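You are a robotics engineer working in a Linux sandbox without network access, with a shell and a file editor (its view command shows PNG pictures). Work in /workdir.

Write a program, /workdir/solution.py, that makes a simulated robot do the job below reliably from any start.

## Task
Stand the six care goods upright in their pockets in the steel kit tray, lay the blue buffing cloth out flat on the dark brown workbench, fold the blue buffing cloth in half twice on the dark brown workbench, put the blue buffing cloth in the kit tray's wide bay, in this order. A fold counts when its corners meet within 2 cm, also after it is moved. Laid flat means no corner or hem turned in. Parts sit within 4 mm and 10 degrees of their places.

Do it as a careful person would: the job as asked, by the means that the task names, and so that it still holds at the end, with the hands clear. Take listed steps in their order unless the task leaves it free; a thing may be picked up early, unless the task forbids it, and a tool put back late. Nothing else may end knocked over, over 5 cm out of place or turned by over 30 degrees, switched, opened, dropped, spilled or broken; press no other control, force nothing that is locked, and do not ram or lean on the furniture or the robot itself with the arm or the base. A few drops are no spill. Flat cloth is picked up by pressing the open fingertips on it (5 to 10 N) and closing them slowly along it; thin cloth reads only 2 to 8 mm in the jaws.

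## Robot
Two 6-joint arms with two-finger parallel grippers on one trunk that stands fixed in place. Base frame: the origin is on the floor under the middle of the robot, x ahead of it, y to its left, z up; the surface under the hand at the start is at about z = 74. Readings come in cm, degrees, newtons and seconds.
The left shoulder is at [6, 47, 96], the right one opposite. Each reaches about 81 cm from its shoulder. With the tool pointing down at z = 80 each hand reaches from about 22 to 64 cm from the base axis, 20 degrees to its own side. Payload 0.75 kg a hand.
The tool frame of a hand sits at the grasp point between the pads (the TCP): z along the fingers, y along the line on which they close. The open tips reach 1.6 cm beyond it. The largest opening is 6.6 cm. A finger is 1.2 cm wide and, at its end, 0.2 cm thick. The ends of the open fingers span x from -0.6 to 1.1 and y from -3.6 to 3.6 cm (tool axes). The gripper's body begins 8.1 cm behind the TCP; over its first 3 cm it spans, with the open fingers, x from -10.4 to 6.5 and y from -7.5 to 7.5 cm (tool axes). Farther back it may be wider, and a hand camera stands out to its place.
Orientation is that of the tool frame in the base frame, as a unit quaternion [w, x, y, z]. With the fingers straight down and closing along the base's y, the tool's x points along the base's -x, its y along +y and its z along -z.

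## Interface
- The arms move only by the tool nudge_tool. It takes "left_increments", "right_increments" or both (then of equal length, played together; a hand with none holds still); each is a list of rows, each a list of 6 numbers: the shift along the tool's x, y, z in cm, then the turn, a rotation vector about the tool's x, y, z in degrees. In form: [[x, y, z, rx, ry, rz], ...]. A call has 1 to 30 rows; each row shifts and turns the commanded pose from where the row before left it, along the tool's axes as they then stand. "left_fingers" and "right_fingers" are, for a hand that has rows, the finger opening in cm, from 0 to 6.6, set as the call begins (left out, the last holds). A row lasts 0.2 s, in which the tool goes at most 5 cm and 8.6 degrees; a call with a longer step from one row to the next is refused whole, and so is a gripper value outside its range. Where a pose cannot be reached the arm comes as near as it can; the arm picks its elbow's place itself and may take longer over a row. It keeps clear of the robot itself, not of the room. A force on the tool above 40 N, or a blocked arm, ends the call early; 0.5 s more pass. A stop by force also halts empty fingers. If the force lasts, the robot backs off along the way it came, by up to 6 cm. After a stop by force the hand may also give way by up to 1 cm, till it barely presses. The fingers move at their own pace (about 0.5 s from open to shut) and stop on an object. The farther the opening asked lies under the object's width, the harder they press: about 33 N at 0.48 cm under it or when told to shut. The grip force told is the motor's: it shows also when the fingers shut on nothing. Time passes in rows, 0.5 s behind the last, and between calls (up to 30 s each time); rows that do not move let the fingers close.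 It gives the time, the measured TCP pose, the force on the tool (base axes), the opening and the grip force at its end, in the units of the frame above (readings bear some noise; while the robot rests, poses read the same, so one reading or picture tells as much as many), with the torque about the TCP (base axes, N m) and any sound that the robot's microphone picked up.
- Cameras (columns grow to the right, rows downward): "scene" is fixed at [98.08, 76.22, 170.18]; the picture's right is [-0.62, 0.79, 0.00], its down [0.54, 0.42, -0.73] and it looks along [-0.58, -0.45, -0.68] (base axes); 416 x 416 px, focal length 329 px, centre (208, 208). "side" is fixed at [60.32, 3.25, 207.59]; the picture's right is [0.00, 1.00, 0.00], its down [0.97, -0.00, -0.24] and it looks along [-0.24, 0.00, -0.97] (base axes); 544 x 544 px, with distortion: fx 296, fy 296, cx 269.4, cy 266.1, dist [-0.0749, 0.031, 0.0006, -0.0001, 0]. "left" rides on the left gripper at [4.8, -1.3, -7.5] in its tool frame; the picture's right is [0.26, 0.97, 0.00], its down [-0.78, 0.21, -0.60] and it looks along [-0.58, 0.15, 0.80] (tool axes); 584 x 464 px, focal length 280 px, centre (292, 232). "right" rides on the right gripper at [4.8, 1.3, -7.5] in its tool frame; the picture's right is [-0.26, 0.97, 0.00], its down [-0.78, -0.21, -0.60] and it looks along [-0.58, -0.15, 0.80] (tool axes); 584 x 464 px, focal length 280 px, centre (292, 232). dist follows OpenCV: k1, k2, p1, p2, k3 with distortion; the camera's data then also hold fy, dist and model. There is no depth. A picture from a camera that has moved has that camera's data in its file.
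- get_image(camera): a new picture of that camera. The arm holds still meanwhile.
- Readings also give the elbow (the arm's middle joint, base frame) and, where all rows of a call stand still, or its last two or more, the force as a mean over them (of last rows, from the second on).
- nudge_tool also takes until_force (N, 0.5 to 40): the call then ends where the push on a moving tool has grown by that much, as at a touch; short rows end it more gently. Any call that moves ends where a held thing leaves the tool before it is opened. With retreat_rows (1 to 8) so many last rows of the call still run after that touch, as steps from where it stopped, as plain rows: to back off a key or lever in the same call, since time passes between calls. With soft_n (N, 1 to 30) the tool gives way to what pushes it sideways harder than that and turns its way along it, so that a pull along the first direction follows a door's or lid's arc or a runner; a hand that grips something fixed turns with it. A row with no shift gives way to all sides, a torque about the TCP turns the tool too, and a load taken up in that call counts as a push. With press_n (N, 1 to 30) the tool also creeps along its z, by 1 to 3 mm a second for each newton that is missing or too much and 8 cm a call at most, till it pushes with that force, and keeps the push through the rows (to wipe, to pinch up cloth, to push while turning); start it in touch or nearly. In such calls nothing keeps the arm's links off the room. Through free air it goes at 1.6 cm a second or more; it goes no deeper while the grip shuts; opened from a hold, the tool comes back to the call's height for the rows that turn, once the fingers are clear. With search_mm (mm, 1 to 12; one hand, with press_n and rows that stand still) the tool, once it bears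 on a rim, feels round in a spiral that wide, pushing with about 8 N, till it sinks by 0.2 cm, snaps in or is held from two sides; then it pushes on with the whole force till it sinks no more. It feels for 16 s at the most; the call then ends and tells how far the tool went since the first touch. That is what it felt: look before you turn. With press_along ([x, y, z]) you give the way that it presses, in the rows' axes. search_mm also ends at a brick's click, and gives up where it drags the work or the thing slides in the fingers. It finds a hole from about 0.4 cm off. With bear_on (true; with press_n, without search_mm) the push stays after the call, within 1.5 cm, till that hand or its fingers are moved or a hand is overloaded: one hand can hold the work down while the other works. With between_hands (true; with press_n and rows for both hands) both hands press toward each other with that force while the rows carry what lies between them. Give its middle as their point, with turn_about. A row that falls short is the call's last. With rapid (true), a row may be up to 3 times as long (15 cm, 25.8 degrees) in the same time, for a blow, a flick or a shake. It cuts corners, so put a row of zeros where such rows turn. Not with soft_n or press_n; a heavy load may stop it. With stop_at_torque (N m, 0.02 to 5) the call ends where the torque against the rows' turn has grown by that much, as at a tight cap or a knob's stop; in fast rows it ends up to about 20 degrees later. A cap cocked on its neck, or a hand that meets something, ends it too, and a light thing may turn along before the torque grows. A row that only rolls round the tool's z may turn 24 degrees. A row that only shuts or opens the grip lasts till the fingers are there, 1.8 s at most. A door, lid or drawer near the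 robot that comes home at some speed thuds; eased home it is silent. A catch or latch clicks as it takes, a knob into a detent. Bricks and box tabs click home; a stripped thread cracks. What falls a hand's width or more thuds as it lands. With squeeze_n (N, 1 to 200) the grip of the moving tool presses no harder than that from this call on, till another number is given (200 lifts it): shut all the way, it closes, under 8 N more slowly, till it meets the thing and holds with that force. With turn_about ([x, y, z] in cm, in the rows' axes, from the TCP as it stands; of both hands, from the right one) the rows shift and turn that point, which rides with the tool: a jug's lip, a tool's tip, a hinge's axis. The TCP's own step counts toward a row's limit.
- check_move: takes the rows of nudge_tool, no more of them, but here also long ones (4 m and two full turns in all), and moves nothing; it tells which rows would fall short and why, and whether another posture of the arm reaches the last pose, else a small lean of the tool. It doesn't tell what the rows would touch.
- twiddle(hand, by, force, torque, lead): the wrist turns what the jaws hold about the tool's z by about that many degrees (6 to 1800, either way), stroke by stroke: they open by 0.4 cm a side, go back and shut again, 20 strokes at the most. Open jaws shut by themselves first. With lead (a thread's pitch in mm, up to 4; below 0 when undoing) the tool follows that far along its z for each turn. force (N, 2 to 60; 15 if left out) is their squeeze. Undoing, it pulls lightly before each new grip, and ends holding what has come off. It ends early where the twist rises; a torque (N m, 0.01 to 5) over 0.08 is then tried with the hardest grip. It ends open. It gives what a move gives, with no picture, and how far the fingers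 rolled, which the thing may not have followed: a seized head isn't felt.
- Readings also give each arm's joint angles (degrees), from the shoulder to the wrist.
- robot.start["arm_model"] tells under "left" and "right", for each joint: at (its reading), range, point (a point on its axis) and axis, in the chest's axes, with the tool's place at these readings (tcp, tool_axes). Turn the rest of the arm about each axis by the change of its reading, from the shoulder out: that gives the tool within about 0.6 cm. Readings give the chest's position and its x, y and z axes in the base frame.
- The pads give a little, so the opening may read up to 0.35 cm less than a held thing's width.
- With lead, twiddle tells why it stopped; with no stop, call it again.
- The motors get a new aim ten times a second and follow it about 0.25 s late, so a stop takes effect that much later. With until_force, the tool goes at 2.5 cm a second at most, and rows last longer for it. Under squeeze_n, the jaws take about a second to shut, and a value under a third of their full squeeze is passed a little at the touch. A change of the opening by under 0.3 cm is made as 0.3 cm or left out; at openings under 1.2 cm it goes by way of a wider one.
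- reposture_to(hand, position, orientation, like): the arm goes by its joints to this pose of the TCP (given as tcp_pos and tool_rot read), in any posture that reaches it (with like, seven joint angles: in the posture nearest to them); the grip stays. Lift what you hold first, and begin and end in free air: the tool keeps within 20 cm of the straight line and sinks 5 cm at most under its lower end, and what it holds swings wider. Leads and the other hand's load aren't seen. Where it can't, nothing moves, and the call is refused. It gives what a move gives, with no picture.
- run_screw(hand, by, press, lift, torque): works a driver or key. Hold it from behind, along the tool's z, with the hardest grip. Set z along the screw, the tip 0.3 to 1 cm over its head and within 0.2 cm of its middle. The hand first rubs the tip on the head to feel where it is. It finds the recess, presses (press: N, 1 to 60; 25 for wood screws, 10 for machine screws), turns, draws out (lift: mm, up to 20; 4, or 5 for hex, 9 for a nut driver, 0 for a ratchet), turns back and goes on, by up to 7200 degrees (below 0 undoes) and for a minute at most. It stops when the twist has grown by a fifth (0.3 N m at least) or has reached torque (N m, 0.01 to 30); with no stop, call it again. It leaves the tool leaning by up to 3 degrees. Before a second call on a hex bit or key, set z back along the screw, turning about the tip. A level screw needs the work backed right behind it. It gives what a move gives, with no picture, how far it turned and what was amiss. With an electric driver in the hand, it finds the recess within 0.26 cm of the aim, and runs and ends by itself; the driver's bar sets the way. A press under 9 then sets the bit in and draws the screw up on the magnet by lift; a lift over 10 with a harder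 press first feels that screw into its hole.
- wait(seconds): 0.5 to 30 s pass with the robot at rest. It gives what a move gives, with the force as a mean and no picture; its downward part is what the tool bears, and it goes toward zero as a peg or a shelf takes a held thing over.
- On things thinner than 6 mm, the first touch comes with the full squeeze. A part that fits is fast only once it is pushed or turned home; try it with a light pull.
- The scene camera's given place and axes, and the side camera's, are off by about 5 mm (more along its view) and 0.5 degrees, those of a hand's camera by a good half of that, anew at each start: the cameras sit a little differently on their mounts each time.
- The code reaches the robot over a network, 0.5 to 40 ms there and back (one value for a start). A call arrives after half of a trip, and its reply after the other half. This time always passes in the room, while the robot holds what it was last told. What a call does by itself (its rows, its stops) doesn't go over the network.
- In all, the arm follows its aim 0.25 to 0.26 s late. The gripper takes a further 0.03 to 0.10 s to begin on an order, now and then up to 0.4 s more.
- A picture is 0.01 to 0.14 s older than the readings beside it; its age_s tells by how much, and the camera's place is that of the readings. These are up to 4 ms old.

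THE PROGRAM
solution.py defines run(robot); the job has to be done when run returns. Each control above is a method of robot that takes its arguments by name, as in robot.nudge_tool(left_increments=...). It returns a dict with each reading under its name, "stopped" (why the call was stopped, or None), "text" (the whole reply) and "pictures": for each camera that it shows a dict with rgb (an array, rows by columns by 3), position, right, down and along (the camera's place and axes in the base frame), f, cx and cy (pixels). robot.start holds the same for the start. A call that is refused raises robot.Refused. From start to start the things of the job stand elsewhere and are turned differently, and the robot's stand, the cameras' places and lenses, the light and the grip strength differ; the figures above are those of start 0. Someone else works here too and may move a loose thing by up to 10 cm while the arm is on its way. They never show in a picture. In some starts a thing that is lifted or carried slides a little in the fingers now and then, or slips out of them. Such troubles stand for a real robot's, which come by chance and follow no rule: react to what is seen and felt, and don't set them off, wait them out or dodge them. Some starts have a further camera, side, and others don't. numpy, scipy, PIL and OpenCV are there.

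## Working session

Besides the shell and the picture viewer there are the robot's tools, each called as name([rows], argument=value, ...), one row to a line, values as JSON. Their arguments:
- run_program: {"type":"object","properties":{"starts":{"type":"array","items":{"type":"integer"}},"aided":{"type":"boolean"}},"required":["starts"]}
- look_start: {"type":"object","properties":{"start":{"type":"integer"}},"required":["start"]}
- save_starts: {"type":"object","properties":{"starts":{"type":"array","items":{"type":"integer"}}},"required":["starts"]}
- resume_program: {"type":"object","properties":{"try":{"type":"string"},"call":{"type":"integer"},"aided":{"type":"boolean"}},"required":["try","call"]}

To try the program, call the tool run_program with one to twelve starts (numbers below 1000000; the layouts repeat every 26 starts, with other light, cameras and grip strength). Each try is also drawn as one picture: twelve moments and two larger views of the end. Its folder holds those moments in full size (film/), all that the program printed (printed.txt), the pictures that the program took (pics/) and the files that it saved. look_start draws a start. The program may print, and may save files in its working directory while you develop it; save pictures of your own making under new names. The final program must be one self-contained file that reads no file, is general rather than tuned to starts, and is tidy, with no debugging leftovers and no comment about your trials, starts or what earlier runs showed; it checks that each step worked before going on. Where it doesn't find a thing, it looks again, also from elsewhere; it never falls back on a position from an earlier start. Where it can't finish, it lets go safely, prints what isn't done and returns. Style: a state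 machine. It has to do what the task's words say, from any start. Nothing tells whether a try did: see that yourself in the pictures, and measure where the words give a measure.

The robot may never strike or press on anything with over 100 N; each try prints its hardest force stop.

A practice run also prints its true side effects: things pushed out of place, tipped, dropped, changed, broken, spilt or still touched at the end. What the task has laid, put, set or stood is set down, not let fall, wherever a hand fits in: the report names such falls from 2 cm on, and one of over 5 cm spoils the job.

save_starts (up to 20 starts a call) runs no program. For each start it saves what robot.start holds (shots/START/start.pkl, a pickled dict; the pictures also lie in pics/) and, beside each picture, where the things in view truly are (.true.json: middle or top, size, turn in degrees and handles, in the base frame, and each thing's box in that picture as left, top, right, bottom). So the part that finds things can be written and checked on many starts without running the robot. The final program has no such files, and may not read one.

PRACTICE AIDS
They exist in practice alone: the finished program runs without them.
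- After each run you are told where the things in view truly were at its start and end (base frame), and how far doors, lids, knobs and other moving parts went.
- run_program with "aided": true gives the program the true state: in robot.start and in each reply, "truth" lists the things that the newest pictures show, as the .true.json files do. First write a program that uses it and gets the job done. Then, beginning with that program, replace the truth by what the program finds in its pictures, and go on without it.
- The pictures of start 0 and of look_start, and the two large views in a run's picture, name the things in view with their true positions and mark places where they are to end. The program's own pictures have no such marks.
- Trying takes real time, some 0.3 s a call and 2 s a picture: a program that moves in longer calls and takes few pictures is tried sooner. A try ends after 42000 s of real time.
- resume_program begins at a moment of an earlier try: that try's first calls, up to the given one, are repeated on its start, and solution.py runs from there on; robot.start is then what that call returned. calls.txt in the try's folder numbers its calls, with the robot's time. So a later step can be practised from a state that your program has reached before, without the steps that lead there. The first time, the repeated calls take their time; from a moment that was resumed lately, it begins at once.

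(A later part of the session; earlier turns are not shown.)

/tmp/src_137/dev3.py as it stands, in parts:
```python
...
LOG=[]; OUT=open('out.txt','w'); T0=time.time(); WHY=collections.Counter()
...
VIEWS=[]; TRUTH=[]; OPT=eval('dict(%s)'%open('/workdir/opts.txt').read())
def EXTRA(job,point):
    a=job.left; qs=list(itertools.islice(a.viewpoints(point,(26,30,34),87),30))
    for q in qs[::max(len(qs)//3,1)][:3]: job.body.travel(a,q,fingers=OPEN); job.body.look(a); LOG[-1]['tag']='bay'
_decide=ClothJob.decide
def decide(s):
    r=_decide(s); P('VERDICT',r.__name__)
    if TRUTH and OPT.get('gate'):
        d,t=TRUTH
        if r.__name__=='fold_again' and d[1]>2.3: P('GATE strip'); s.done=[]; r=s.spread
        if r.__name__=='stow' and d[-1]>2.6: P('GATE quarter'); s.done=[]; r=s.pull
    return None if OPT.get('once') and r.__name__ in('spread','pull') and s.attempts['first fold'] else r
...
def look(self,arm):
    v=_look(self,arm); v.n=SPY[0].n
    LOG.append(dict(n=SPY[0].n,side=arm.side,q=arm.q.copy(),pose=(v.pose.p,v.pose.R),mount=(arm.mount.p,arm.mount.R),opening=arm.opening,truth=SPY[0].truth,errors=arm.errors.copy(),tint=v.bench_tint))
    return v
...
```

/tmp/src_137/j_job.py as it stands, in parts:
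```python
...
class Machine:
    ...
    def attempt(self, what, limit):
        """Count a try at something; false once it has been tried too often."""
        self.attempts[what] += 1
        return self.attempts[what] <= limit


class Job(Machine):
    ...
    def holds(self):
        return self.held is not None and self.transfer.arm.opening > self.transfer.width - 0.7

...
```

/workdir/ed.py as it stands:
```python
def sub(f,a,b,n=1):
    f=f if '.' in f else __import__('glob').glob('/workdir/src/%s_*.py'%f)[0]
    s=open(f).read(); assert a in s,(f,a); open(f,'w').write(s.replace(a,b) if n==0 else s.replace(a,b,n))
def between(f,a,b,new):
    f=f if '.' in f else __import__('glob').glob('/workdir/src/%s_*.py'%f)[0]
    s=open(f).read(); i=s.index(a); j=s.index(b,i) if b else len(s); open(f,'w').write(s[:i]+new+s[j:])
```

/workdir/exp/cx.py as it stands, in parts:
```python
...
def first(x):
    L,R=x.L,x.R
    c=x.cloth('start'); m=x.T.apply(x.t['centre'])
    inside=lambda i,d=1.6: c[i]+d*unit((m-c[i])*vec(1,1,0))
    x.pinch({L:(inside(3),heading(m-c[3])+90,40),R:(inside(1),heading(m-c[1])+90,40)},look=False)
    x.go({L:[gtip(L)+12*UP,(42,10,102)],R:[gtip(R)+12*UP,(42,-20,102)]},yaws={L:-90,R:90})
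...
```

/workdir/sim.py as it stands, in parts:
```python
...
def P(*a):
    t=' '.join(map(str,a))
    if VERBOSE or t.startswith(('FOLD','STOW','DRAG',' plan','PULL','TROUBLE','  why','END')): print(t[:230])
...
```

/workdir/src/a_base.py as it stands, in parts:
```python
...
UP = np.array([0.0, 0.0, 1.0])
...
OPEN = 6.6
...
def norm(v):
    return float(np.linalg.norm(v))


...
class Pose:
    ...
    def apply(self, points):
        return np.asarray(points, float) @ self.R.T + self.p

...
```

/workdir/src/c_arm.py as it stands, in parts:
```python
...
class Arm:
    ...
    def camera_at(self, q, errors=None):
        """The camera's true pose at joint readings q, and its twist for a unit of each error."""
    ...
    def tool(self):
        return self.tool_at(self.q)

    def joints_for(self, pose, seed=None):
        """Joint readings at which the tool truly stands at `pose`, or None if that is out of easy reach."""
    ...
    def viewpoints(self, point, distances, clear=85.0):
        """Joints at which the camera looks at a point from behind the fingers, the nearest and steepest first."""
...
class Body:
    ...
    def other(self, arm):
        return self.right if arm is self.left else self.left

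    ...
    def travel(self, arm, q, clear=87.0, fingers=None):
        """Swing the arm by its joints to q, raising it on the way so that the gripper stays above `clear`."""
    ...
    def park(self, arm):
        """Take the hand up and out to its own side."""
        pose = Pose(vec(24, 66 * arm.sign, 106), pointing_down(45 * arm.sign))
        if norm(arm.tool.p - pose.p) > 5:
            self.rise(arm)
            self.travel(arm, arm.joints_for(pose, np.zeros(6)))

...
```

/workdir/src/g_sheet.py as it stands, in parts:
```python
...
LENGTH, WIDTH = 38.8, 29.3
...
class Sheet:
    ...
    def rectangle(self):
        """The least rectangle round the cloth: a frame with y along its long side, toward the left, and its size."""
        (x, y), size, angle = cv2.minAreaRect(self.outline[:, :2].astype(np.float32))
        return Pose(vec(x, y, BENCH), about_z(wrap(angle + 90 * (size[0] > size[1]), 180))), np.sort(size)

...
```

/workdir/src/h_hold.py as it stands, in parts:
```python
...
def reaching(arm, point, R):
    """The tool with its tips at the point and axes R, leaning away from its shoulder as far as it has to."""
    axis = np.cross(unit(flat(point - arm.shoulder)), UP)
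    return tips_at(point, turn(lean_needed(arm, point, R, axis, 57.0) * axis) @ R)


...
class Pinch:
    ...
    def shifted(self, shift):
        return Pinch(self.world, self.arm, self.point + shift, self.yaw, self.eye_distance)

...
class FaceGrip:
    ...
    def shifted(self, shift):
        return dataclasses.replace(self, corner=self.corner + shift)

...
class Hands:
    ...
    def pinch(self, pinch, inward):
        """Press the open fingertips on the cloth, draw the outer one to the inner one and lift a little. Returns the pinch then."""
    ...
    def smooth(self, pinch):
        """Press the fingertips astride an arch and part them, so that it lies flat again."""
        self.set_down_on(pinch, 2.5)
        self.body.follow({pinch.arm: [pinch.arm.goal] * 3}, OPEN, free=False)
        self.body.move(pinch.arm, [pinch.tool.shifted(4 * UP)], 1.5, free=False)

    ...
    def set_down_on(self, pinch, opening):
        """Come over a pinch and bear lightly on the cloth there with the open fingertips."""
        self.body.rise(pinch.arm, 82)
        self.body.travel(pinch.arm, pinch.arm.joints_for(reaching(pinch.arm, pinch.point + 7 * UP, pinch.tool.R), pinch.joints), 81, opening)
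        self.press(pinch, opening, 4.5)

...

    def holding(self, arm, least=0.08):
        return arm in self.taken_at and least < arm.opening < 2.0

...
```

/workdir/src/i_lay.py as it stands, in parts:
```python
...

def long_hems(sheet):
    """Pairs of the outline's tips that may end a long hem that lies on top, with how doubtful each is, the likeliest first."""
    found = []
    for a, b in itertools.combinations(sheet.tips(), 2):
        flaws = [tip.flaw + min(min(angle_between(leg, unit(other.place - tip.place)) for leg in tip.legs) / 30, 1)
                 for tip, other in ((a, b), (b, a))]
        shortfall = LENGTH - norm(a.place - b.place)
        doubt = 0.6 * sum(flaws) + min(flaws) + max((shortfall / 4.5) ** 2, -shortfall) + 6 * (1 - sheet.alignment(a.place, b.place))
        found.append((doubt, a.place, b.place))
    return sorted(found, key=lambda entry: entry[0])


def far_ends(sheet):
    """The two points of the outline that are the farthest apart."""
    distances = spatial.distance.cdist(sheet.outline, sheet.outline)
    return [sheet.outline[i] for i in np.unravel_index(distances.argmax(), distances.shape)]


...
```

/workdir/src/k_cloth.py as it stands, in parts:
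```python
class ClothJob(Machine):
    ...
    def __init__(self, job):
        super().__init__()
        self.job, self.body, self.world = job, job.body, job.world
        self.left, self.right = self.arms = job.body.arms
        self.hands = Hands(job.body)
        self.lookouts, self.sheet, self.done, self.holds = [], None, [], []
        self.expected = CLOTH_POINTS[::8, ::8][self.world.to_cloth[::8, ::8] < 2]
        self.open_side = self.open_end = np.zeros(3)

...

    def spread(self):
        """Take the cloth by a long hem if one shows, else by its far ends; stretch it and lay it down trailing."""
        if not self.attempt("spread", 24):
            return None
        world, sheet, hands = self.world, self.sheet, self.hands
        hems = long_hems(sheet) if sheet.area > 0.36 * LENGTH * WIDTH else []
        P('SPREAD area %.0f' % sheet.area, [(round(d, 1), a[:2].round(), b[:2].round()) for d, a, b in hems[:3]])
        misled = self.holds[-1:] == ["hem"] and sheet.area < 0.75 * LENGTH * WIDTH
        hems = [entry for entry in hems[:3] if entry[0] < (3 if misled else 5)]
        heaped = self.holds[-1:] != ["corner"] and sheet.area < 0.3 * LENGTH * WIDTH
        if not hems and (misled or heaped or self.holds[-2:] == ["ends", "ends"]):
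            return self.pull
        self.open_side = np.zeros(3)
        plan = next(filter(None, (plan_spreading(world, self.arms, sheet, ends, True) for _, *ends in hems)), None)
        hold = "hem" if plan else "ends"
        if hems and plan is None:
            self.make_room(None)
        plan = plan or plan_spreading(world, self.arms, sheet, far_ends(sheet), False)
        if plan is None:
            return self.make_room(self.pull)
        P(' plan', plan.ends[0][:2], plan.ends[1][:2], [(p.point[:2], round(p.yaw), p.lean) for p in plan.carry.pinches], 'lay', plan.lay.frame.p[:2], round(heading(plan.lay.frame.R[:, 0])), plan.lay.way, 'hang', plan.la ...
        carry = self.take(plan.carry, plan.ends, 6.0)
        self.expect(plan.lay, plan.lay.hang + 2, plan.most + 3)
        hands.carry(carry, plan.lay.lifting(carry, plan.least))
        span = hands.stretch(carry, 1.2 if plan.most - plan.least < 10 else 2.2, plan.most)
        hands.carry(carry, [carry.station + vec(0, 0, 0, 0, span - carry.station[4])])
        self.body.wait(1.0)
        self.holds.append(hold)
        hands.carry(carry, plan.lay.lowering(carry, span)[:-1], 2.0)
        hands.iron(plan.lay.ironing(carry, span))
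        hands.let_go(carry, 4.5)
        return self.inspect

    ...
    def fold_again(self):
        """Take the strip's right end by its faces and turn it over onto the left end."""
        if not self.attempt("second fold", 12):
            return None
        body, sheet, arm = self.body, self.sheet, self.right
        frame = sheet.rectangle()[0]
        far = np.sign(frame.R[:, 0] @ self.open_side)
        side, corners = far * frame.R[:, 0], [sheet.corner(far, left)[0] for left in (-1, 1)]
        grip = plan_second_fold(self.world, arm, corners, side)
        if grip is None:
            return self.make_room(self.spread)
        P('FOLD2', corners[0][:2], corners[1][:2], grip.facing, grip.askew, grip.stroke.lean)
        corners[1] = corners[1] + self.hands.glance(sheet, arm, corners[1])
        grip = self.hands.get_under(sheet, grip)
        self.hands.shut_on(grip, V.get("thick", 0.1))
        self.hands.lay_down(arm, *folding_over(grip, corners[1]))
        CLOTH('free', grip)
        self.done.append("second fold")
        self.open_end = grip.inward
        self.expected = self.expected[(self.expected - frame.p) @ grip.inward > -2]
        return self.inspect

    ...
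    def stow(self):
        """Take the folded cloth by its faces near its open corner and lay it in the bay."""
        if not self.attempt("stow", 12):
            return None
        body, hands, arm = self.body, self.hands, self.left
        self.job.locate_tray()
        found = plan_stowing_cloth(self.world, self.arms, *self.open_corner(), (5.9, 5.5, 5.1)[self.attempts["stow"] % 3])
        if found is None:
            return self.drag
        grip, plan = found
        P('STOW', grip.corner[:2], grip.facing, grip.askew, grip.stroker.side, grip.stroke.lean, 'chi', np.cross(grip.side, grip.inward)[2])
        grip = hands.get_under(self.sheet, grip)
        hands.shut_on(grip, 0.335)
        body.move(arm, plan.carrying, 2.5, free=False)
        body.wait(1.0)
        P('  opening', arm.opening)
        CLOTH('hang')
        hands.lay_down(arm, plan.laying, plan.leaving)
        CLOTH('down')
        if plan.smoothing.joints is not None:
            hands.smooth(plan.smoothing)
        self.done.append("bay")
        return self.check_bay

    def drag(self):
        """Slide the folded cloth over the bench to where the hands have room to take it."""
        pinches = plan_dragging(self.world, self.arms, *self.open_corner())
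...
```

```bash
cd /workdir && sed -n 95,150p src/c_arm.py; cat mk.sh o.sh cl.sh ed.py; cat sim.py | head -90
```

```text
    def tool_at(self, q):
        return self.base_fault(self.errors) @ self.model.forward(q + self.errors[:6]) @ self.last_link()

    @property
    def tool(self):
        return self.tool_at(self.q)

    def joints_for(self, pose, seed=None):
        """Joint readings at which the tool truly stands at `pose`, or None if that is out of easy reach."""
        plain = self.base_fault(self.errors).inverse() @ pose @ self.last_link().inverse()
        q = self.model.solve(plain, (self.goal if seed is None else seed) + self.errors[:6])
        if q is None:
            return None
        q = q - self.errors[:6]
        low, high = self.model.limits.T + np.outer((1, -1), self.JOINT_MARGIN)
        easy = (q > low).all() and (q < high).all() and q[2] > 18 and q[4] > 8 and abs(q[3]) < 110 + 1.5 * np.clip(q[4] - 15, 0, 17)
        return q if easy else None

    def viewpoints(self, point, distances, clear=85.0):
        """Joints at which the camera looks at a point from behind the fingers, the nearest and steepest first."""
        outward = heading(point - self.shoulder)
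        for distance, yaw, lean in itertools.product(distances, (0, -50, 50, -100, 100), (0, 12, 24, -15)):
            R = pointing_down(outward + yaw, lean)
            tool = Pose(point - R @ self.mount.apply(distance * unit((0, -0.28, 1))), R)
            q = self.joints_for(tool, np.zeros(6))
            if q is not None and tool.apply(GRIPPER)[:, 2].min() > clear and tool.p[0] > 22:
                yield q

    # sag and friction

    def loads(self, q):
        """Rough gravity torque on each joint."""
        tool, points, axes = self.model.chain(q)
        masses = ((0.8, (points[1] + points[2]) / 2, 1), (0.6, (points[2] + points[4]) / 2, 2),
                  (0.9, points[4] + (tool.p - points[4]) * 0.42 - tool.R[:, 0], 5))
        torque = np.zeros(6)
        for mass, centre, last in masses:
            lever = np.cross(centre - points[:last + 1], UP)
            torque[:last + 1] -= 0.0981 * mass * (lever * axes[:last + 1]).sum(1)
        return torque

    def aim_for(self, q, drift):
        """Joint command that brings the joints to q, when they last moved the way of `drift` (-1 to 1)."""
        return q - self.give[:, 0] * self.loads(q) + self.give[:, 1] * drift

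    def learn_give(self, moved):
        """Refine sag and friction from where the joints came to rest in free air."""
        loads = self.loads(self.q)
        for i in np.flatnonzero(moved & (np.abs(self.drift) > 0.95)):
            feature = vec(loads[i], -self.drift[i])
            doubt = self.give_doubt[i]
            gain = doubt @ feature / (feature @ doubt @ feature + 0.25 ** 2)
            self.give[i] += gain * np.clip(self.q[i] - self.aim[i] - self.give[i] @ feature, -0.8, 0.8)
            self.give_doubt[i] = doubt - np.outer(gain, feature @ doubt)

    def row_to(self, aim):
#!/bin/bash
cat "$@" > solution.py; python3 -c "import ast;ast.parse(open('solution.py').read())"
#!/bin/bash
for r in "$@"; do for d in runs/${r}_start*; do echo "== $d"; cut -c1-${W:-190} $d/out.txt | grep -av "tray share\|KEPT\|DONE\|END\|REVIVED\|offset\|views"; done; done
#!/bin/bash
# cl.sh RUN [pattern] [width]: cloth log
for d in runs/$1_start*; do echo "== $d"; sed -n '/KEPT chart_bench\|REVIVED/,$p' $d/out.txt | grep -E "${2:-TRUE decide|shape|VERDICT|GATE|TROUBLE|STOPPED|PULL|FINAL|END|real}" | sed 's/array//g; s/  */ /g; s/\[\[.*\]\] gaps/gaps/; s/TRUE decide //' | cut -c1-${3:-110}; done
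def sub(f,a,b,n=1):
    f=f if '.' in f else __import__('glob').glob('/workdir/src/%s_*.py'%f)[0]
    s=open(f).read(); assert a in s,(f,a); open(f,'w').write(s.replace(a,b) if n==0 else s.replace(a,b,n))
def between(f,a,b,new):
    f=f if '.' in f else __import__('glob').glob('/workdir/src/%s_*.py'%f)[0]
    s=open(f).read(); i=s.index(a); j=s.index(b,i) if b else len(s); open(f,'w').write(s[:i]+new+s[j:])
# offline run of the cloth states: exact arms, drawn pictures, scripted cloth
import sys,os,json,glob,traceback,types
args=sys.argv[1:]; os.makedirs('/tmp/sim%d'%os.getpid(),exist_ok=True); os.chdir('/tmp/sim%d'%os.getpid())
for _f in sorted(glob.glob('/workdir/src/[a-z]_*.py'))+['/workdir/src/dev3.py']: exec(compile(open(_f).read(),_f,'exec'))
class Fake: start={}; Refused=KeyError
Spy(Fake()); KEEP.clear(); VERBOSE='-v' in args; LINES=[]
def P(*a):
    t=' '.join(map(str,a))
    if VERBOSE or t.startswith(('FOLD','STOW','DRAG',' plan','PULL','TROUBLE','  why','END')): print(t[:230])
SHOW=lambda j:None; EXTRA=lambda j,p:None
def truth(n):
    th={}
    for f in glob.glob('/workdir/shots/%d/pics/*.true.json'%n):
        for t in json.load(open(f))['things']: th[t['name']]=t
    return th
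TEX=Chart((0,-120),(110,90),0.2); S=types.SimpleNamespace()
def rect(frame,a,b): return frame.apply(np.array([(-a,-b,0),(a,-b,0),(a,b,0),(-a,b,0)])/2)
def paint():
    im=np.full(TEX.shape+(3,),(150,150,135),np.uint8); T=Pose(S.table,np.eye(3))
    for poly,col in ((rect(T,72,158),(59,55,54)),(rect(T.shifted(vec(25,-9.2,0)),36,27.5),(170,100,60)),(rect(T.shifted(vec(-3,-38,0)),15,15),(150,135,50)),(rect(S.tray,26.8,24.6),(170,170,170)),(S.cloth,(55,85,130))):
        im[TEX.polygon(poly)>0]=col
    S.im=im
def picture(self,cam):
    a=self.left if cam=='left' else self.right; pose=a.camera_at(a.q)[0]; SPY[0].n+=1
    pic=dict(rgb=np.zeros((464,584,3),np.uint8),position=pose.p,right=pose.R[:,0],down=pose.R[:,1],along=pose.R[:,2],f=280,cx=292,cy=232)
    pts=vec(25,-20,BENCH+0.2)+np.array([(0,0,0),(1,0,0),(1,1,0),(0,1,0)])*5; K=np.array([[280,0,291.5],[0,280,231.5],[0,0,1]])
    H=K@pose.R.T@np.column_stack([vec(0.2,0,0),vec(0,0.2,0),vec(*TEX.low,BENCH+0.2)-pose.p])
    pic['rgb']=cv2.warpPerspective(S.im,H,(584,464)); return View(pic)
def send(self,rows,fingers=None,**o):
    SPY[0].n+=1; SPY[0].clock+=0.5+0.2*max(map(len,rows.values()))
    for a,r in rows.items():
        assert all(norm(x[:3])<=5 and norm(x[3:])<=8.6 for x in r),('row too long',max(norm(x[:3]) for x in r),max(norm(x[3:]) for x in r))
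        a.q=a.goal.copy()
        if fingers is not None: a.opening=max(fingers,0.37)
    g=arms_apart({a:a.q for a in self.arms})
    if g<1: print('ARMS MEET %.1f'%g)
Body.send=send; Body.picture=picture; Body.wait=lambda s,t:None; Arm.learn_give=lambda s,m:None; Job.locate_tray=lambda s:(s.body.park(s.right),s.body.travel(s.left,next(s.left.viewpoints(s.world.tray.apply([0,0,FOAM]),(28,33,38),87))))
_expect=ClothJob.expect
def expect(s,lay,*a): S.lay=lay; _expect(s,lay,*a)
ClothJob.expect=expect
_let=Hands.let_go
def let_go(s,carry,o):
    _let(s,carry,o); l=S.lay; w=l.way
    if l.hang==26:
        S.cloth=rect(l.frame,WIDTH,LENGTH); S.hems+=1
        if S.hems==1:
            a,b=WIDTH/2,LENGTH/2; S.cloth=l.frame.apply(np.array([(-a,-b,0),(a-4,-b,0),(a,4-b,0),(a,b-4,0),(a-4,b,0),(-a,b,0)])*vec(w,1,1))
    elif l.hang==14.5: S.cloth=rect(l.frame,WIDTH/2,LENGTH)
    elif l.hang==22: S.cloth=l.frame.apply(np.array([(11.7,24.2,0),(-11.7,6.55,0),(-6.6,0,0),(-11.7,-6.55,0),(11.7,-24.2,0)])*vec(w,1,1))
    else: S.cloth=l.frame.apply(np.array([(21,0,0),(5,11,0),(-23,0,0),(5,-11,0)])*vec(w,1,1))
    paint()
Hands.let_go=let_go
_att=ClothJob.attempt
ClothJob.attempt=lambda s,w,l:_att(s,w,min(l,5))
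World.chart_rim=lambda s,v:setattr(s,'to_bin',s.to_bin+1.5)
Sheet.alignment=lambda s,a,b,p=4:0.8
Hands.stretch=lambda s,c,step,most:most-3
_fa=ClothJob.fold_again
def fold_again(s):
    r=_fa(s)
    if s.done[-1:]==['second fold']: S.cloth=rect(S.lay.frame@Pose((0,LENGTH/4,0),np.eye(3)),WIDTH/2,LENGTH/2); paint()
    return r
ClothJob.fold_again=fold_again
_dr=ClothJob.drag
def drag(s):
    e0=s.expected.mean(0); o=s.open_end.copy(); r=_dr(s)
    if r==s.inspect: S.cloth=s.expected.mean(0)+(S.cloth-e0)@about_z(heading(s.open_end)-heading(o)).T; paint()
    return r
ClothJob.drag=drag
TABLES={(55,-35.5):(4,6,7,10,11,13,14,16,17,22,25),(60,-30.5):(0,1,2,20),(60,-20.5):(9,),(60,-10.5):(3,8,12,15,18,19,21,23),(65,-10.5):(5,),(50,-40.5):(24,)}
for n in [int(a) for a in args if a!='-v']:
    S.hems=0; th=truth(n); t=th['steel kit tray']; S.tray=level_frame(*t['centre'][:2],t['yaw']); S.table=next(vec(*k,BENCH) for k,v in TABLES.items() if n in v)
    S.cloth=np.array(th['blue buffing cloth']['corners']); m=S.cloth.mean(0); S.cloth=m+(S.cloth-m)*1.1; paint()
    with open('/workdir/runs/014_start1/ck_277.pkl','rb') as fh: pickle.load(fh); job=Loader(fh).load()
    w=job.world; w.cramped=[]; w.move_tray(S.tray); pts=BENCH_CHART.points(BENCH); col=sample(S.im,TEX.cells(pts))
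    w.bare=col[...,0]==59; w.to_bin=distance_chart((col[...,0]==170)&(col[...,1]==100))-2.5; w.to_cloth=distance_chart(col[...,2]==130)
    print('== layout',n,'tray',S.tray.p[:2],round(t['yaw']),'table',S.table[:2]); SPY[0].n=SPY[0].clock=0; t0=time.time()
    c=ClothJob(job)
    try: c.run(c.chart_bench); print('END',c.done,dict(c.attempts),'calls',SPY[0].n,'sim %.0f'%SPY[0].clock,'cpu %.0f'%(time.time()-t0))
    except Exception: print(traceback.format_exc()[-900:])
```

```bash
cd /workdir && cat > /tmp/e.py <<'E'
from ed import *
between('k','    def spread(self):','        self.open_side = np.zeros(3)\n        plan = next', '''    def spread(self):
        """Take the cloth by a long hem if one shows, else by its far ends; stretch it and lay it down trailing.

        The same hold would leave the same flaws, so it changes from round to round."""
        if not self.attempt("spread", 24):
            return None
        world, sheet, hands = self.world, self.sheet, self.hands
        share, last = sheet.area / (LENGTH * WIDTH), self.holds[-1]
        doubtful = 9 if share > 0.62 else {"ends": 6.5, "hem": 3}.get(last, 5) if share > 0.36 else 0
        hems = [entry for entry in long_hems(sheet, self.last_held if last == "hem" else None) if entry[0] < doubtful][:3]
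        P('SPREAD area %.2f' % share, [(round(d, 1), a[:2].round(), b[:2].round()) for d, a, b in hems[:3]])
        drawn_out = last == "corner" or last != "ends" and norm(np.subtract(*far_ends(sheet))) > 42
        if self.holds[-5:] == ["hem"] * 5 or not hems and not drawn_out:
            return self.pull
''')
sub('k','''        self.holds.append(hold)
''','''        self.holds.append(hold)
        self.last_held = plan.lay.frame.apply((plan.lay.end, 0, 0))
''')
sub('k','self.lookouts, self.sheet, self.done, self.holds = [], None, [], []','self.lookouts, self.sheet, self.done, self.holds, self.last_held = [], None, [], [None], None')
sub('k','''        if plan.smoothing.joints is not None:
            hands.smooth(plan.smoothing)
        self.done.append("bay")
''','''        self.done.append("bay")
        if plan.smoothing.joints is not None:
            with contextlib.suppress(Trouble):
                hands.smooth(plan.smoothing)
''')
sub('i','''def long_hems(sheet):
    """Pairs of the outline's tips that may end a long hem that lies on top, with how doubtful each is, the likeliest first."""''','''def long_hems(sheet, shunned):
    """Pairs of the outline's tips that may end a long hem that lies on top, with how doubtful each is, the likeliest first."""''')
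sub('i','''        found.append((doubt, a.place, b.place))''','''        repeated = shunned is not None and norm((a.place + b.place) / 2 - shunned) < 8
        found.append((doubt + 3 * repeated, a.place, b.place))''')
sub('h','def holding(self, arm, least=0.08):','def holding(self, arm, least=0.12):')
sub('k','V.get("thick", 0.1)','0.12')
sub('h','''        self.body.travel(pinch.arm, pinch.arm.joints_for(reaching(pinch.arm, pinch.point + 7 * UP, pinch.tool.R), pinch.joints), 81, opening)''','''        above = (pinch.arm.joints_for(pinch.tool.shifted(height * UP), pinch.joints) for height in (7, 5, 4))
        self.body.travel(pinch.arm, next((q for q in above if q is not None), None), 81, opening)''')
sub('src/dev3.py','''    if TRUTH and OPT.get('gate'):''','''    if OPT.get('spots') and len(s.done)>1:
        f,size=s.sheet.rectangle()
        if len(s.done)==2:
            for a in s.arms:
                q=next(a.viewpoints(f.apply((0,a.sign*13,0.5)),(24,28,32),81),None); s.body.park(s.body.other(a))
                if q is not None: s.body.travel(a,q,fingers=OPEN); s.body.look(a); LOG[-1]['tag']='strip'
        else: s.body.park(s.right); EXTRA(s,f.p+UP,'quarter',(22,26,30),82)
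    if TRUTH and OPT.get('gate'):''')
between('src/dev3.py','def EXTRA(job,point):','_decide=','''def EXTRA(job,point,tag='bay',ds=(26,30,34),clear=87):
    a=job.left; qs=list(itertools.islice(a.viewpoints(point,ds,clear),24)); got=qs[:1]
    while qs and len(got)<3: got.append(max(qs,key=lambda q:min(norm(a.camera_at(q)[0].p-a.camera_at(g)[0].p) for g in got)))
    for q in got: job.body.travel(a,q,fingers=OPEN); job.body.look(a); LOG[-1]['tag']=tag
''')
E
python3 /tmp/e.py && echo "goods=0,gate=1,once=0,spots=1,real=2100" > opts.txt && echo "x=0" > variants.txt && timeout 500 python3 -u sim.py 8 15 19 21 | cut -c1-170 | grep -v why
```

```text
== layout 8 tray [37.6 47.5] -89 table [ 60.  -10.5]
PULL [array([28.95, 27.35, 74.  ])] left [38.5  9.5] 90 1 spin -26 cost 0.7
 plan [38.6 30.2] [ 38.6 -13. ] [(array([38.6, 26.2]), 0, 0.0), (array([38.6, -8. ]), 0, 0.0)] lay [46.   3.5] -6 1 hang 22.0 cost 0.6
 plan [60.14 26.  ] [33.8  -1.95] [(array([57.14, 22.5 ]), -43, 0.0), (array([37.8 , -0.95]), 114, 0.0)] lay [41.5  0.5] 0 -1 hang 26.0 cost 1.7
 plan [56.2 19.8] [ 56.2 -18.6] [(array([55.2, 16.3]), 0, 3.0), (array([ 55.2, -15.1]), 180, 7.0)] lay [41.5  0.5] 0 1 hang 26.0 cost 2.8
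FOLD1 [(array([41.5, 18. ]), -90, 0.0), (array([ 41.5, -16.8]), 90, 0.0)] lay [ 35.5 -20.5] 6 -1 cost 10.5
FOLD2 [ 44.87 -39.07] [40.83 -0.37] -90 -10 0.0
Traceback (most recent call last):
  File "/workdir/sim.py", line 79, in <module>
    try: c.run(c.chart_bench); print('END',c.done,dict(c.attempts),'calls',SPY[0].n,'sim %.0f'%SPY[0].clock,'cpu %.0f'%(time.time()-t0))
         ~~~~~^^^^^^^^^^^^^^^
  File "/workdir/src/dev3.py", line 120, in drive
    try: state=state()
               ~~~~~^^
  File "/workdir/src/dev3.py", line 54, in decide
    else: s.body.park(s.right); EXTRA(s,f.p+UP,'quarter',(22,26,30),82)
                                ~~~~~^^^^^^^^^^^^^^^^^^^^^^^^^^^^^^^^^^
TypeError: <lambda>() takes 2 positional arguments but 5 were given

== layout 15 tray [37.5 45.7] -100 table [ 60.  -10.5]
PULL [array([30.68,  0.6 , 74.  ])] left [49.  12.5] 54 -1 spin -17 cost 1.4
 plan [62.4 30.6] [36.6 -4.2] [(array([59.4 , 26.85]), -37, 0.0), (array([39.85, -1.7 ]), 121, 4.0)] lay [46.  2.] -6 1 hang 22.0 cost 0.6
 plan [35.2   9.88] [ 54.92 -22.6 ] [(array([37.95,  7.38]), 31, 0.0), (array([ 52.92, -18.6 ]), 31, 10.0)] lay [41.5  0.5] 0 -1 hang 26.0 cost 1.7
 plan [56.2 19.8] [ 56.2 -18.6] [(array([55.2, 16.3]), 0, 3.0), (array([ 55.2, -15.1]), 180, 7.0)] lay [41.5  0.5] 0 1 hang 26.0 cost 2.8
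FOLD1 [(array([41.5, 18. ]), -90, 0.0), (array([ 41.5, -16.8]), 90, 0.0)] lay [ 35.5 -20.5] 6 -1 cost 10.5
FOLD2 [ 44.87 -39.07] [40.83 -0.37] -90 -10 0.0
Traceback (most recent call last):
  File "/workdir/sim.py", line 79, in <module>
    try: c.run(c.chart_bench); print('END',c.done,dict(c.attempts),'calls',SPY[0].n,'sim %.0f'%SPY[0].clock,'cpu %.0f'%(time.time()-t0))
         ~~~~~^^^^^^^^^^^^^^^
  File "/workdir/src/dev3.py", line 120, in drive
    try: state=state()
               ~~~~~^^
  File "/workdir/src/dev3.py", line 54, in decide
    else: s.body.park(s.right); EXTRA(s,f.p+UP,'quarter',(22,26,30),82)
                                ~~~~~^^^^^^^^^^^^^^^^^^^^^^^^^^^^^^^^^^
TypeError: <lambda>() takes 2 positional arguments but 5 were given

== layout 19 tray [40.2 51.8] -93 table [ 60.  -10.5]
PULL [array([32.  , 11.54, 74.  ])] left [38.5 14. ] 90 1 spin -41 cost 0.6
 plan [38.6 34.8] [38.6 -8.4] [(array([38.6 , 30.55]), 0, 0.0), (array([38.6 , -3.65]), 0, 0.0)] lay [46.   3.5] -6 1 hang 22.0 cost 0.6
 plan [60.14 26.  ] [33.8  -1.95] [(array([57.14, 22.5 ]), -43, 0.0), (array([37.8 , -0.95]), 114, 0.0)] lay [41.5  0.5] 0 -1 hang 26.0 cost 1.7
 plan [56.2 19.8] [ 56.2 -18.6] [(array([55.2, 16.3]), 0, 3.0), (array([ 55.2, -15.1]), 180, 7.0)] lay [41.5  0.5] 0 1 hang 26.0 cost 2.8
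FOLD1 [(array([41.5, 18. ]), -90, 0.0), (array([ 41.5, -16.8]), 90, 0.0)] lay [ 35.5 -20.5] 6 -1 cost 10.5
FOLD2 [ 44.87 -39.07] [40.83 -0.37] -90 -10 0.0
Traceback (most recent call last):
  File "/workdir/sim.py", line 79, in <module>
    try: c.run(c.chart_bench); print('END',c.done,dict(c.attempts),'calls',SPY[0].n,'sim %.0f'%SPY[0].clock,'cpu %.0f'%(time.time()-t0))
         ~~~~~^^^^^^^^^^^^^^^
  File "/workdir/src/dev3.py", line 120, in drive
    try: state=state()
               ~~~~~^^
  File "/workdir/src/dev3.py", line 54, in decide
    else: s.body.park(s.right); EXTRA(s,f.p+UP,'quarter',(22,26,30),82)
                                ~~~~~^^^^^^^^^^^^^^^^^^^^^^^^^^^^^^^^^^
TypeError: <lambda>() takes 2 positional arguments but 5 were given

== layout 21 tray [37.5 46.2] -92 table [ 60.  -10.5]
PULL [array([31.3, 24.2, 74. ])] left [40.  8.] 84 1 spin -41 cost 1.1
 plan [42.2 28.4] [ 37.8 -14.2] [(array([41.95, 24.15]), -6, 0.0), (array([38.05, -9.2 ]), -6, 0.0)] lay [46.   3.5] -6 1 hang 22.0 cost 0.6
 plan [60.14 26.  ] [33.8  -1.95] [(array([57.14, 22.5 ]), -43, 0.0), (array([37.8 , -0.95]), 114, 0.0)] lay [41.5  0.5] 0 -1 hang 26.0 cost 1.7
 plan [56.2 19.8] [ 56.2 -18.6] [(array([55.2, 16.3]), 0, 3.0), (array([ 55.2, -15.1]), 180, 7.0)] lay [41.5  0.5] 0 1 hang 26.0 cost 2.8
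FOLD1 [(array([41.5, 18. ]), -90, 0.0), (array([ 41.5, -16.8]), 90, 0.0)] lay [ 35.5 -20.5] 6 -1 cost 10.5
FOLD2 [ 44.87 -39.07] [40.83 -0.37] -90 -10 0.0
Traceback (most recent call last):
  File "/workdir/sim.py", line 79, in <module>
    try: c.run(c.chart_bench); print('END',c.done,dict(c.attempts),'calls',SPY[0].n,'sim %.0f'%SPY[0].clock,'cpu %.0f'%(time.time()-t0))
         ~~~~~^^^^^^^^^^^^^^^
  File "/workdir/src/dev3.py", line 120, in drive
    try: state=state()
               ~~~~~^^
  File "/workdir/src/dev3.py", line 54, in decide
    else: s.body.park(s.right); EXTRA(s,f.p+UP,'quarter',(22,26,30),82)
                                ~~~~~^^^^^^^^^^^^^^^^^^^^^^^^^^^^^^^^^^
TypeError: <lambda>() takes 2 positional arguments but 5 were given
```

```bash
cd /workdir && sed -i 's/EXTRA=lambda j,p:None/EXTRA=lambda *a:None/' sim.py && timeout 300 python3 -u sim.py 8 | cut -c1-170 | grep -v why | tail -4; ./mk.sh src/[a-k]_*.py src/dev3.py
```

```text
FOLD1 [(array([41.5, 18. ]), -90, 0.0), (array([ 41.5, -16.8]), 90, 0.0)] lay [ 35.5 -20.5] 6 -1 cost 10.5
FOLD2 [ 44.87 -39.07] [40.83 -0.37] -90 -10 0.0
STOW [40.82 -0.36] 90 0 left 1.0 chi -0.9999999999999999
END ['flat', 'first fold', 'second fold', 'bay'] {'spread': 4, 'pull': 1, 'first fold': 1, 'second fold': 1, 'stow': 1} calls 202 sim 410 cpu 12
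```

run_program(starts=[8,15,19,21], aided=true)

```text
start 8: the program ran to its end; ended at 1071 s after 592 calls; force stops 2, the hardest at 41 N; side effects: none; picture: runs/170_start8/film.png
truly, at the start (base frame, cm): steel kit tray middle [37.6, 47.5, 75.4], turned -89.0 degrees; polish bottle middle [54.3, 23.2, 78.4], turned 166.0 degrees; wax jar middle [55.6, 37.6, 76.0], turned 89.0 degrees; buffing bar middle [53.6, 65.0, 77.1], turned 12.0 degrees; buffing bar middle [55.9, 50.7, 77.1], turned -41.0 degrees; scouring block middle [70.3, 45.2, 76.3], turned 179.0 degrees; hand brush middle [70.1, 21.1, 76.5], turned -117.0 degrees; blue buffing cloth middle [37.8, 14.9, 76.3], its own corners [[40.1, 8.5, 74.2], [49.2, 8.1, 74.1], [39.8, 8.2, 77.2], [29.9, 25.4, 74.1]], 20% lying open; dark brown workbench top [60.0, -10.5, 74.0], turned -90.0 degrees; kit tray's wide bay top [37.7, 44.0, 74.4], turned -89.0 degrees
truly, at the end (base frame, cm): steel kit tray middle [37.6, 47.5, 75.4], turned -89.0 degrees; polish bottle middle [54.3, 23.2, 78.4], turned 166.0 degrees; wax jar middle [55.6, 37.6, 76.0], turned 89.0 degrees; buffing bar middle [53.6, 65.0, 77.1], turned 12.0 degrees; buffing bar middle [55.9, 50.7, 77.1], turned -41.0 degrees; scouring block middle [70.3, 45.2, 76.3], turned 179.0 degrees; hand brush middle [70.1, 21.1, 76.5], turned -117.0 degrees; blue buffing cloth middle [36.7, -23.2, 74.4], its own corners [[42.9, -42.5, 74.1], [43.2, -42.5, 74.2], [42.2, -3.2, 74.7], [42.0, -3.4, 74.5]], 48% lying open; dark brown workbench top [60.0, -10.5, 74.0], turned -90.0 degrees; kit tray's wide bay top [37.7, 44.0, 74.4], turned -89.0 degrees

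start 15: the program ran to its end; ended at 969 s after 524 calls; force stops 0; side effects: none; picture: runs/170_start15/film.png
truly, at the start (base frame, cm): steel kit tray middle [37.5, 45.7, 75.4], turned -100.0 degrees; polish bottle middle [56.2, 37.0, 78.4], turned -89.0 degrees; wax jar middle [56.8, 50.9, 76.0], turned -13.0 degrees; buffing bar middle [52.1, 65.1, 77.1], turned 89.0 degrees; buffing bar middle [70.7, 49.6, 77.1], turned -101.0 degrees; scouring block middle [66.9, 33.3, 76.3], turned -114.0 degrees; hand brush middle [69.6, 19.5, 76.5], turned 134.0 degrees; blue buffing cloth middle [42.7, 9.1, 76.2], its own corners [[48.1, 5.5, 74.1], [55.9, 10.2, 74.1], [49.6, 7.3, 74.2], [28.5, 9.1, 74.1]], 23% lying open; dark brown workbench top [60.0, -10.5, 74.0], turned -90.0 degrees; kit tray's wide bay top [36.9, 42.2, 74.4], turned -100.0 degrees
truly, at the end (base frame, cm): steel kit tray middle [37.5, 45.7, 75.4], turned -100.0 degrees; polish bottle middle [56.2, 37.0, 78.4], turned -89.0 degrees; wax jar middle [56.8, 50.9, 76.0], turned -13.0 degrees; buffing bar middle [52.1, 65.1, 77.1], turned 89.0 degrees; buffing bar middle [70.7, 49.6, 77.1], turned -101.0 degrees; scouring block middle [66.9, 33.3, 76.3], turned -114.0 degrees; hand brush middle [69.6, 19.5, 76.5], turned 134.0 degrees; blue buffing cloth middle [43.5, 0.3, 74.4], its own corners [[29.9, -19.5, 74.9], [56.0, -16.6, 74.1], [55.4, 15.0, 74.1], [29.8, 18.9, 74.1]], 91% lying open; dark brown workbench top [60.0, -10.5, 74.0], turned -90.0 degrees; kit tray's wide bay top [36.9, 42.2, 74.4], turned -100.0 degrees

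start 19: the program ran to its end; ended at 1115 s after 585 calls; force stops 0; side effects: none; picture: runs/170_start19/film.png
truly, at the start (base frame, cm): steel kit tray middle [40.2, 51.8, 75.4], turned -93.0 degrees; polish bottle middle [73.3, 45.3, 78.4], turned -44.0 degrees; wax jar middle [72.1, 26.5, 76.0], turned -77.0 degrees; buffing bar middle [66.7, 35.7, 77.1], turned 160.0 degrees; buffing bar middle [64.7, 47.3, 77.1], turned -65.0 degrees; scouring block middle [51.5, 22.5, 76.3], turned 120.0 degrees; hand brush middle [60.3, 36.0, 76.5], turned 122.0 degrees; blue buffing cloth middle [42.1, 9.2, 76.1], its own corners [[46.5, 6.1, 74.1], [54.8, 12.2, 74.1], [49.7, 6.5, 76.9], [30.6, 6.1, 74.2]], 19% lying open; dark brown workbench top [60.0, -10.5, 74.0], turned -90.0 degrees; kit tray's wide bay top [40.0, 48.3, 74.4], turned -93.0 degrees
truly, at the end (base frame, cm): steel kit tray middle [40.2, 51.8, 75.4], turned -93.0 degrees; polish bottle middle [73.3, 45.3, 78.4], turned -44.0 degrees; wax jar middle [72.1, 26.5, 76.0], turned -77.0 degrees; buffing bar middle [66.7, 35.7, 77.1], turned 160.0 degrees; buffing bar middle [64.7, 47.3, 77.1], turned -65.0 degrees; scouring block middle [51.5, 22.5, 76.3], turned 120.0 degrees; hand brush middle [60.3, 36.0, 76.5], turned 122.0 degrees; blue buffing cloth middle [43.8, -14.6, 74.5], its own corners [[24.9, -28.6, 74.1], [25.7, 1.0, 74.5], [50.4, -6.4, 74.1], [58.7, -29.1, 75.3]], 83% lying open; dark brown workbench top [60.0, -10.5, 74.0], turned -90.0 degrees; kit tray's wide bay top [40.0, 48.3, 74.4], turned -93.0 degrees
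truly, parts that move: spray bottle trigger turns from 0 (shut) to 20 (open) degrees: -0 at the start, -0 to -0 on the way, -0 at the end

start 21: the program ran to its end; ended at 1246 s after 647 calls; force stops 3, the hardest at 45 N; side effects: none; picture: runs/170_start21/film.png
truly, at the start (base frame, cm): steel kit tray middle [37.5, 46.2, 75.4], turned -92.0 degrees; polish bottle middle [61.9, 47.3, 78.4], turned 8.0 degrees; wax jar middle [65.0, 13.9, 76.0], turned 49.0 degrees; buffing bar middle [65.7, 57.1, 77.1], turned -88.0 degrees; buffing bar middle [61.3, 34.3, 77.1], turned -149.0 degrees; scouring block middle [72.9, 28.0, 76.3], turned -80.0 degrees; hand brush middle [68.6, 50.0, 76.5], turned 94.0 degrees; blue buffing cloth middle [40.8, 15.5, 76.4], its own corners [[42.1, 9.4, 74.2], [51.6, 9.8, 74.1], [44.1, 9.0, 76.1], [31.8, 23.6, 74.1]], 18% lying open; dark brown workbench top [60.0, -10.5, 74.0], turned -90.0 degrees; kit tray's wide bay top [37.4, 42.7, 74.4], turned -92.0 degrees
truly, at the end (base frame, cm): steel kit tray middle [37.5, 46.2, 75.4], turned -92.0 degrees; polish bottle middle [61.9, 47.3, 78.4], turned 8.0 degrees; wax jar middle [65.0, 13.9, 76.0], turned 49.0 degrees; buffing bar middle [65.7, 57.1, 77.1], turned -88.0 degrees; buffing bar middle [61.3, 34.3, 77.1], turned -149.0 degrees; scouring block middle [72.9, 28.0, 76.3], turned -80.0 degrees; hand brush middle [68.6, 50.0, 76.5], turned 94.0 degrees; blue buffing cloth middle [36.2, -22.8, 74.4], its own corners [[41.0, -2.8, 74.7], [40.6, -4.3, 76.1], [42.8, -42.4, 74.2], [42.4, -41.9, 74.1]], 48% lying open; dark brown workbench top [60.0, -10.5, 74.0], turned -90.0 degrees; kit tray's wide bay top [37.4, 42.7, 74.4], turned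 -92.0 degrees
```

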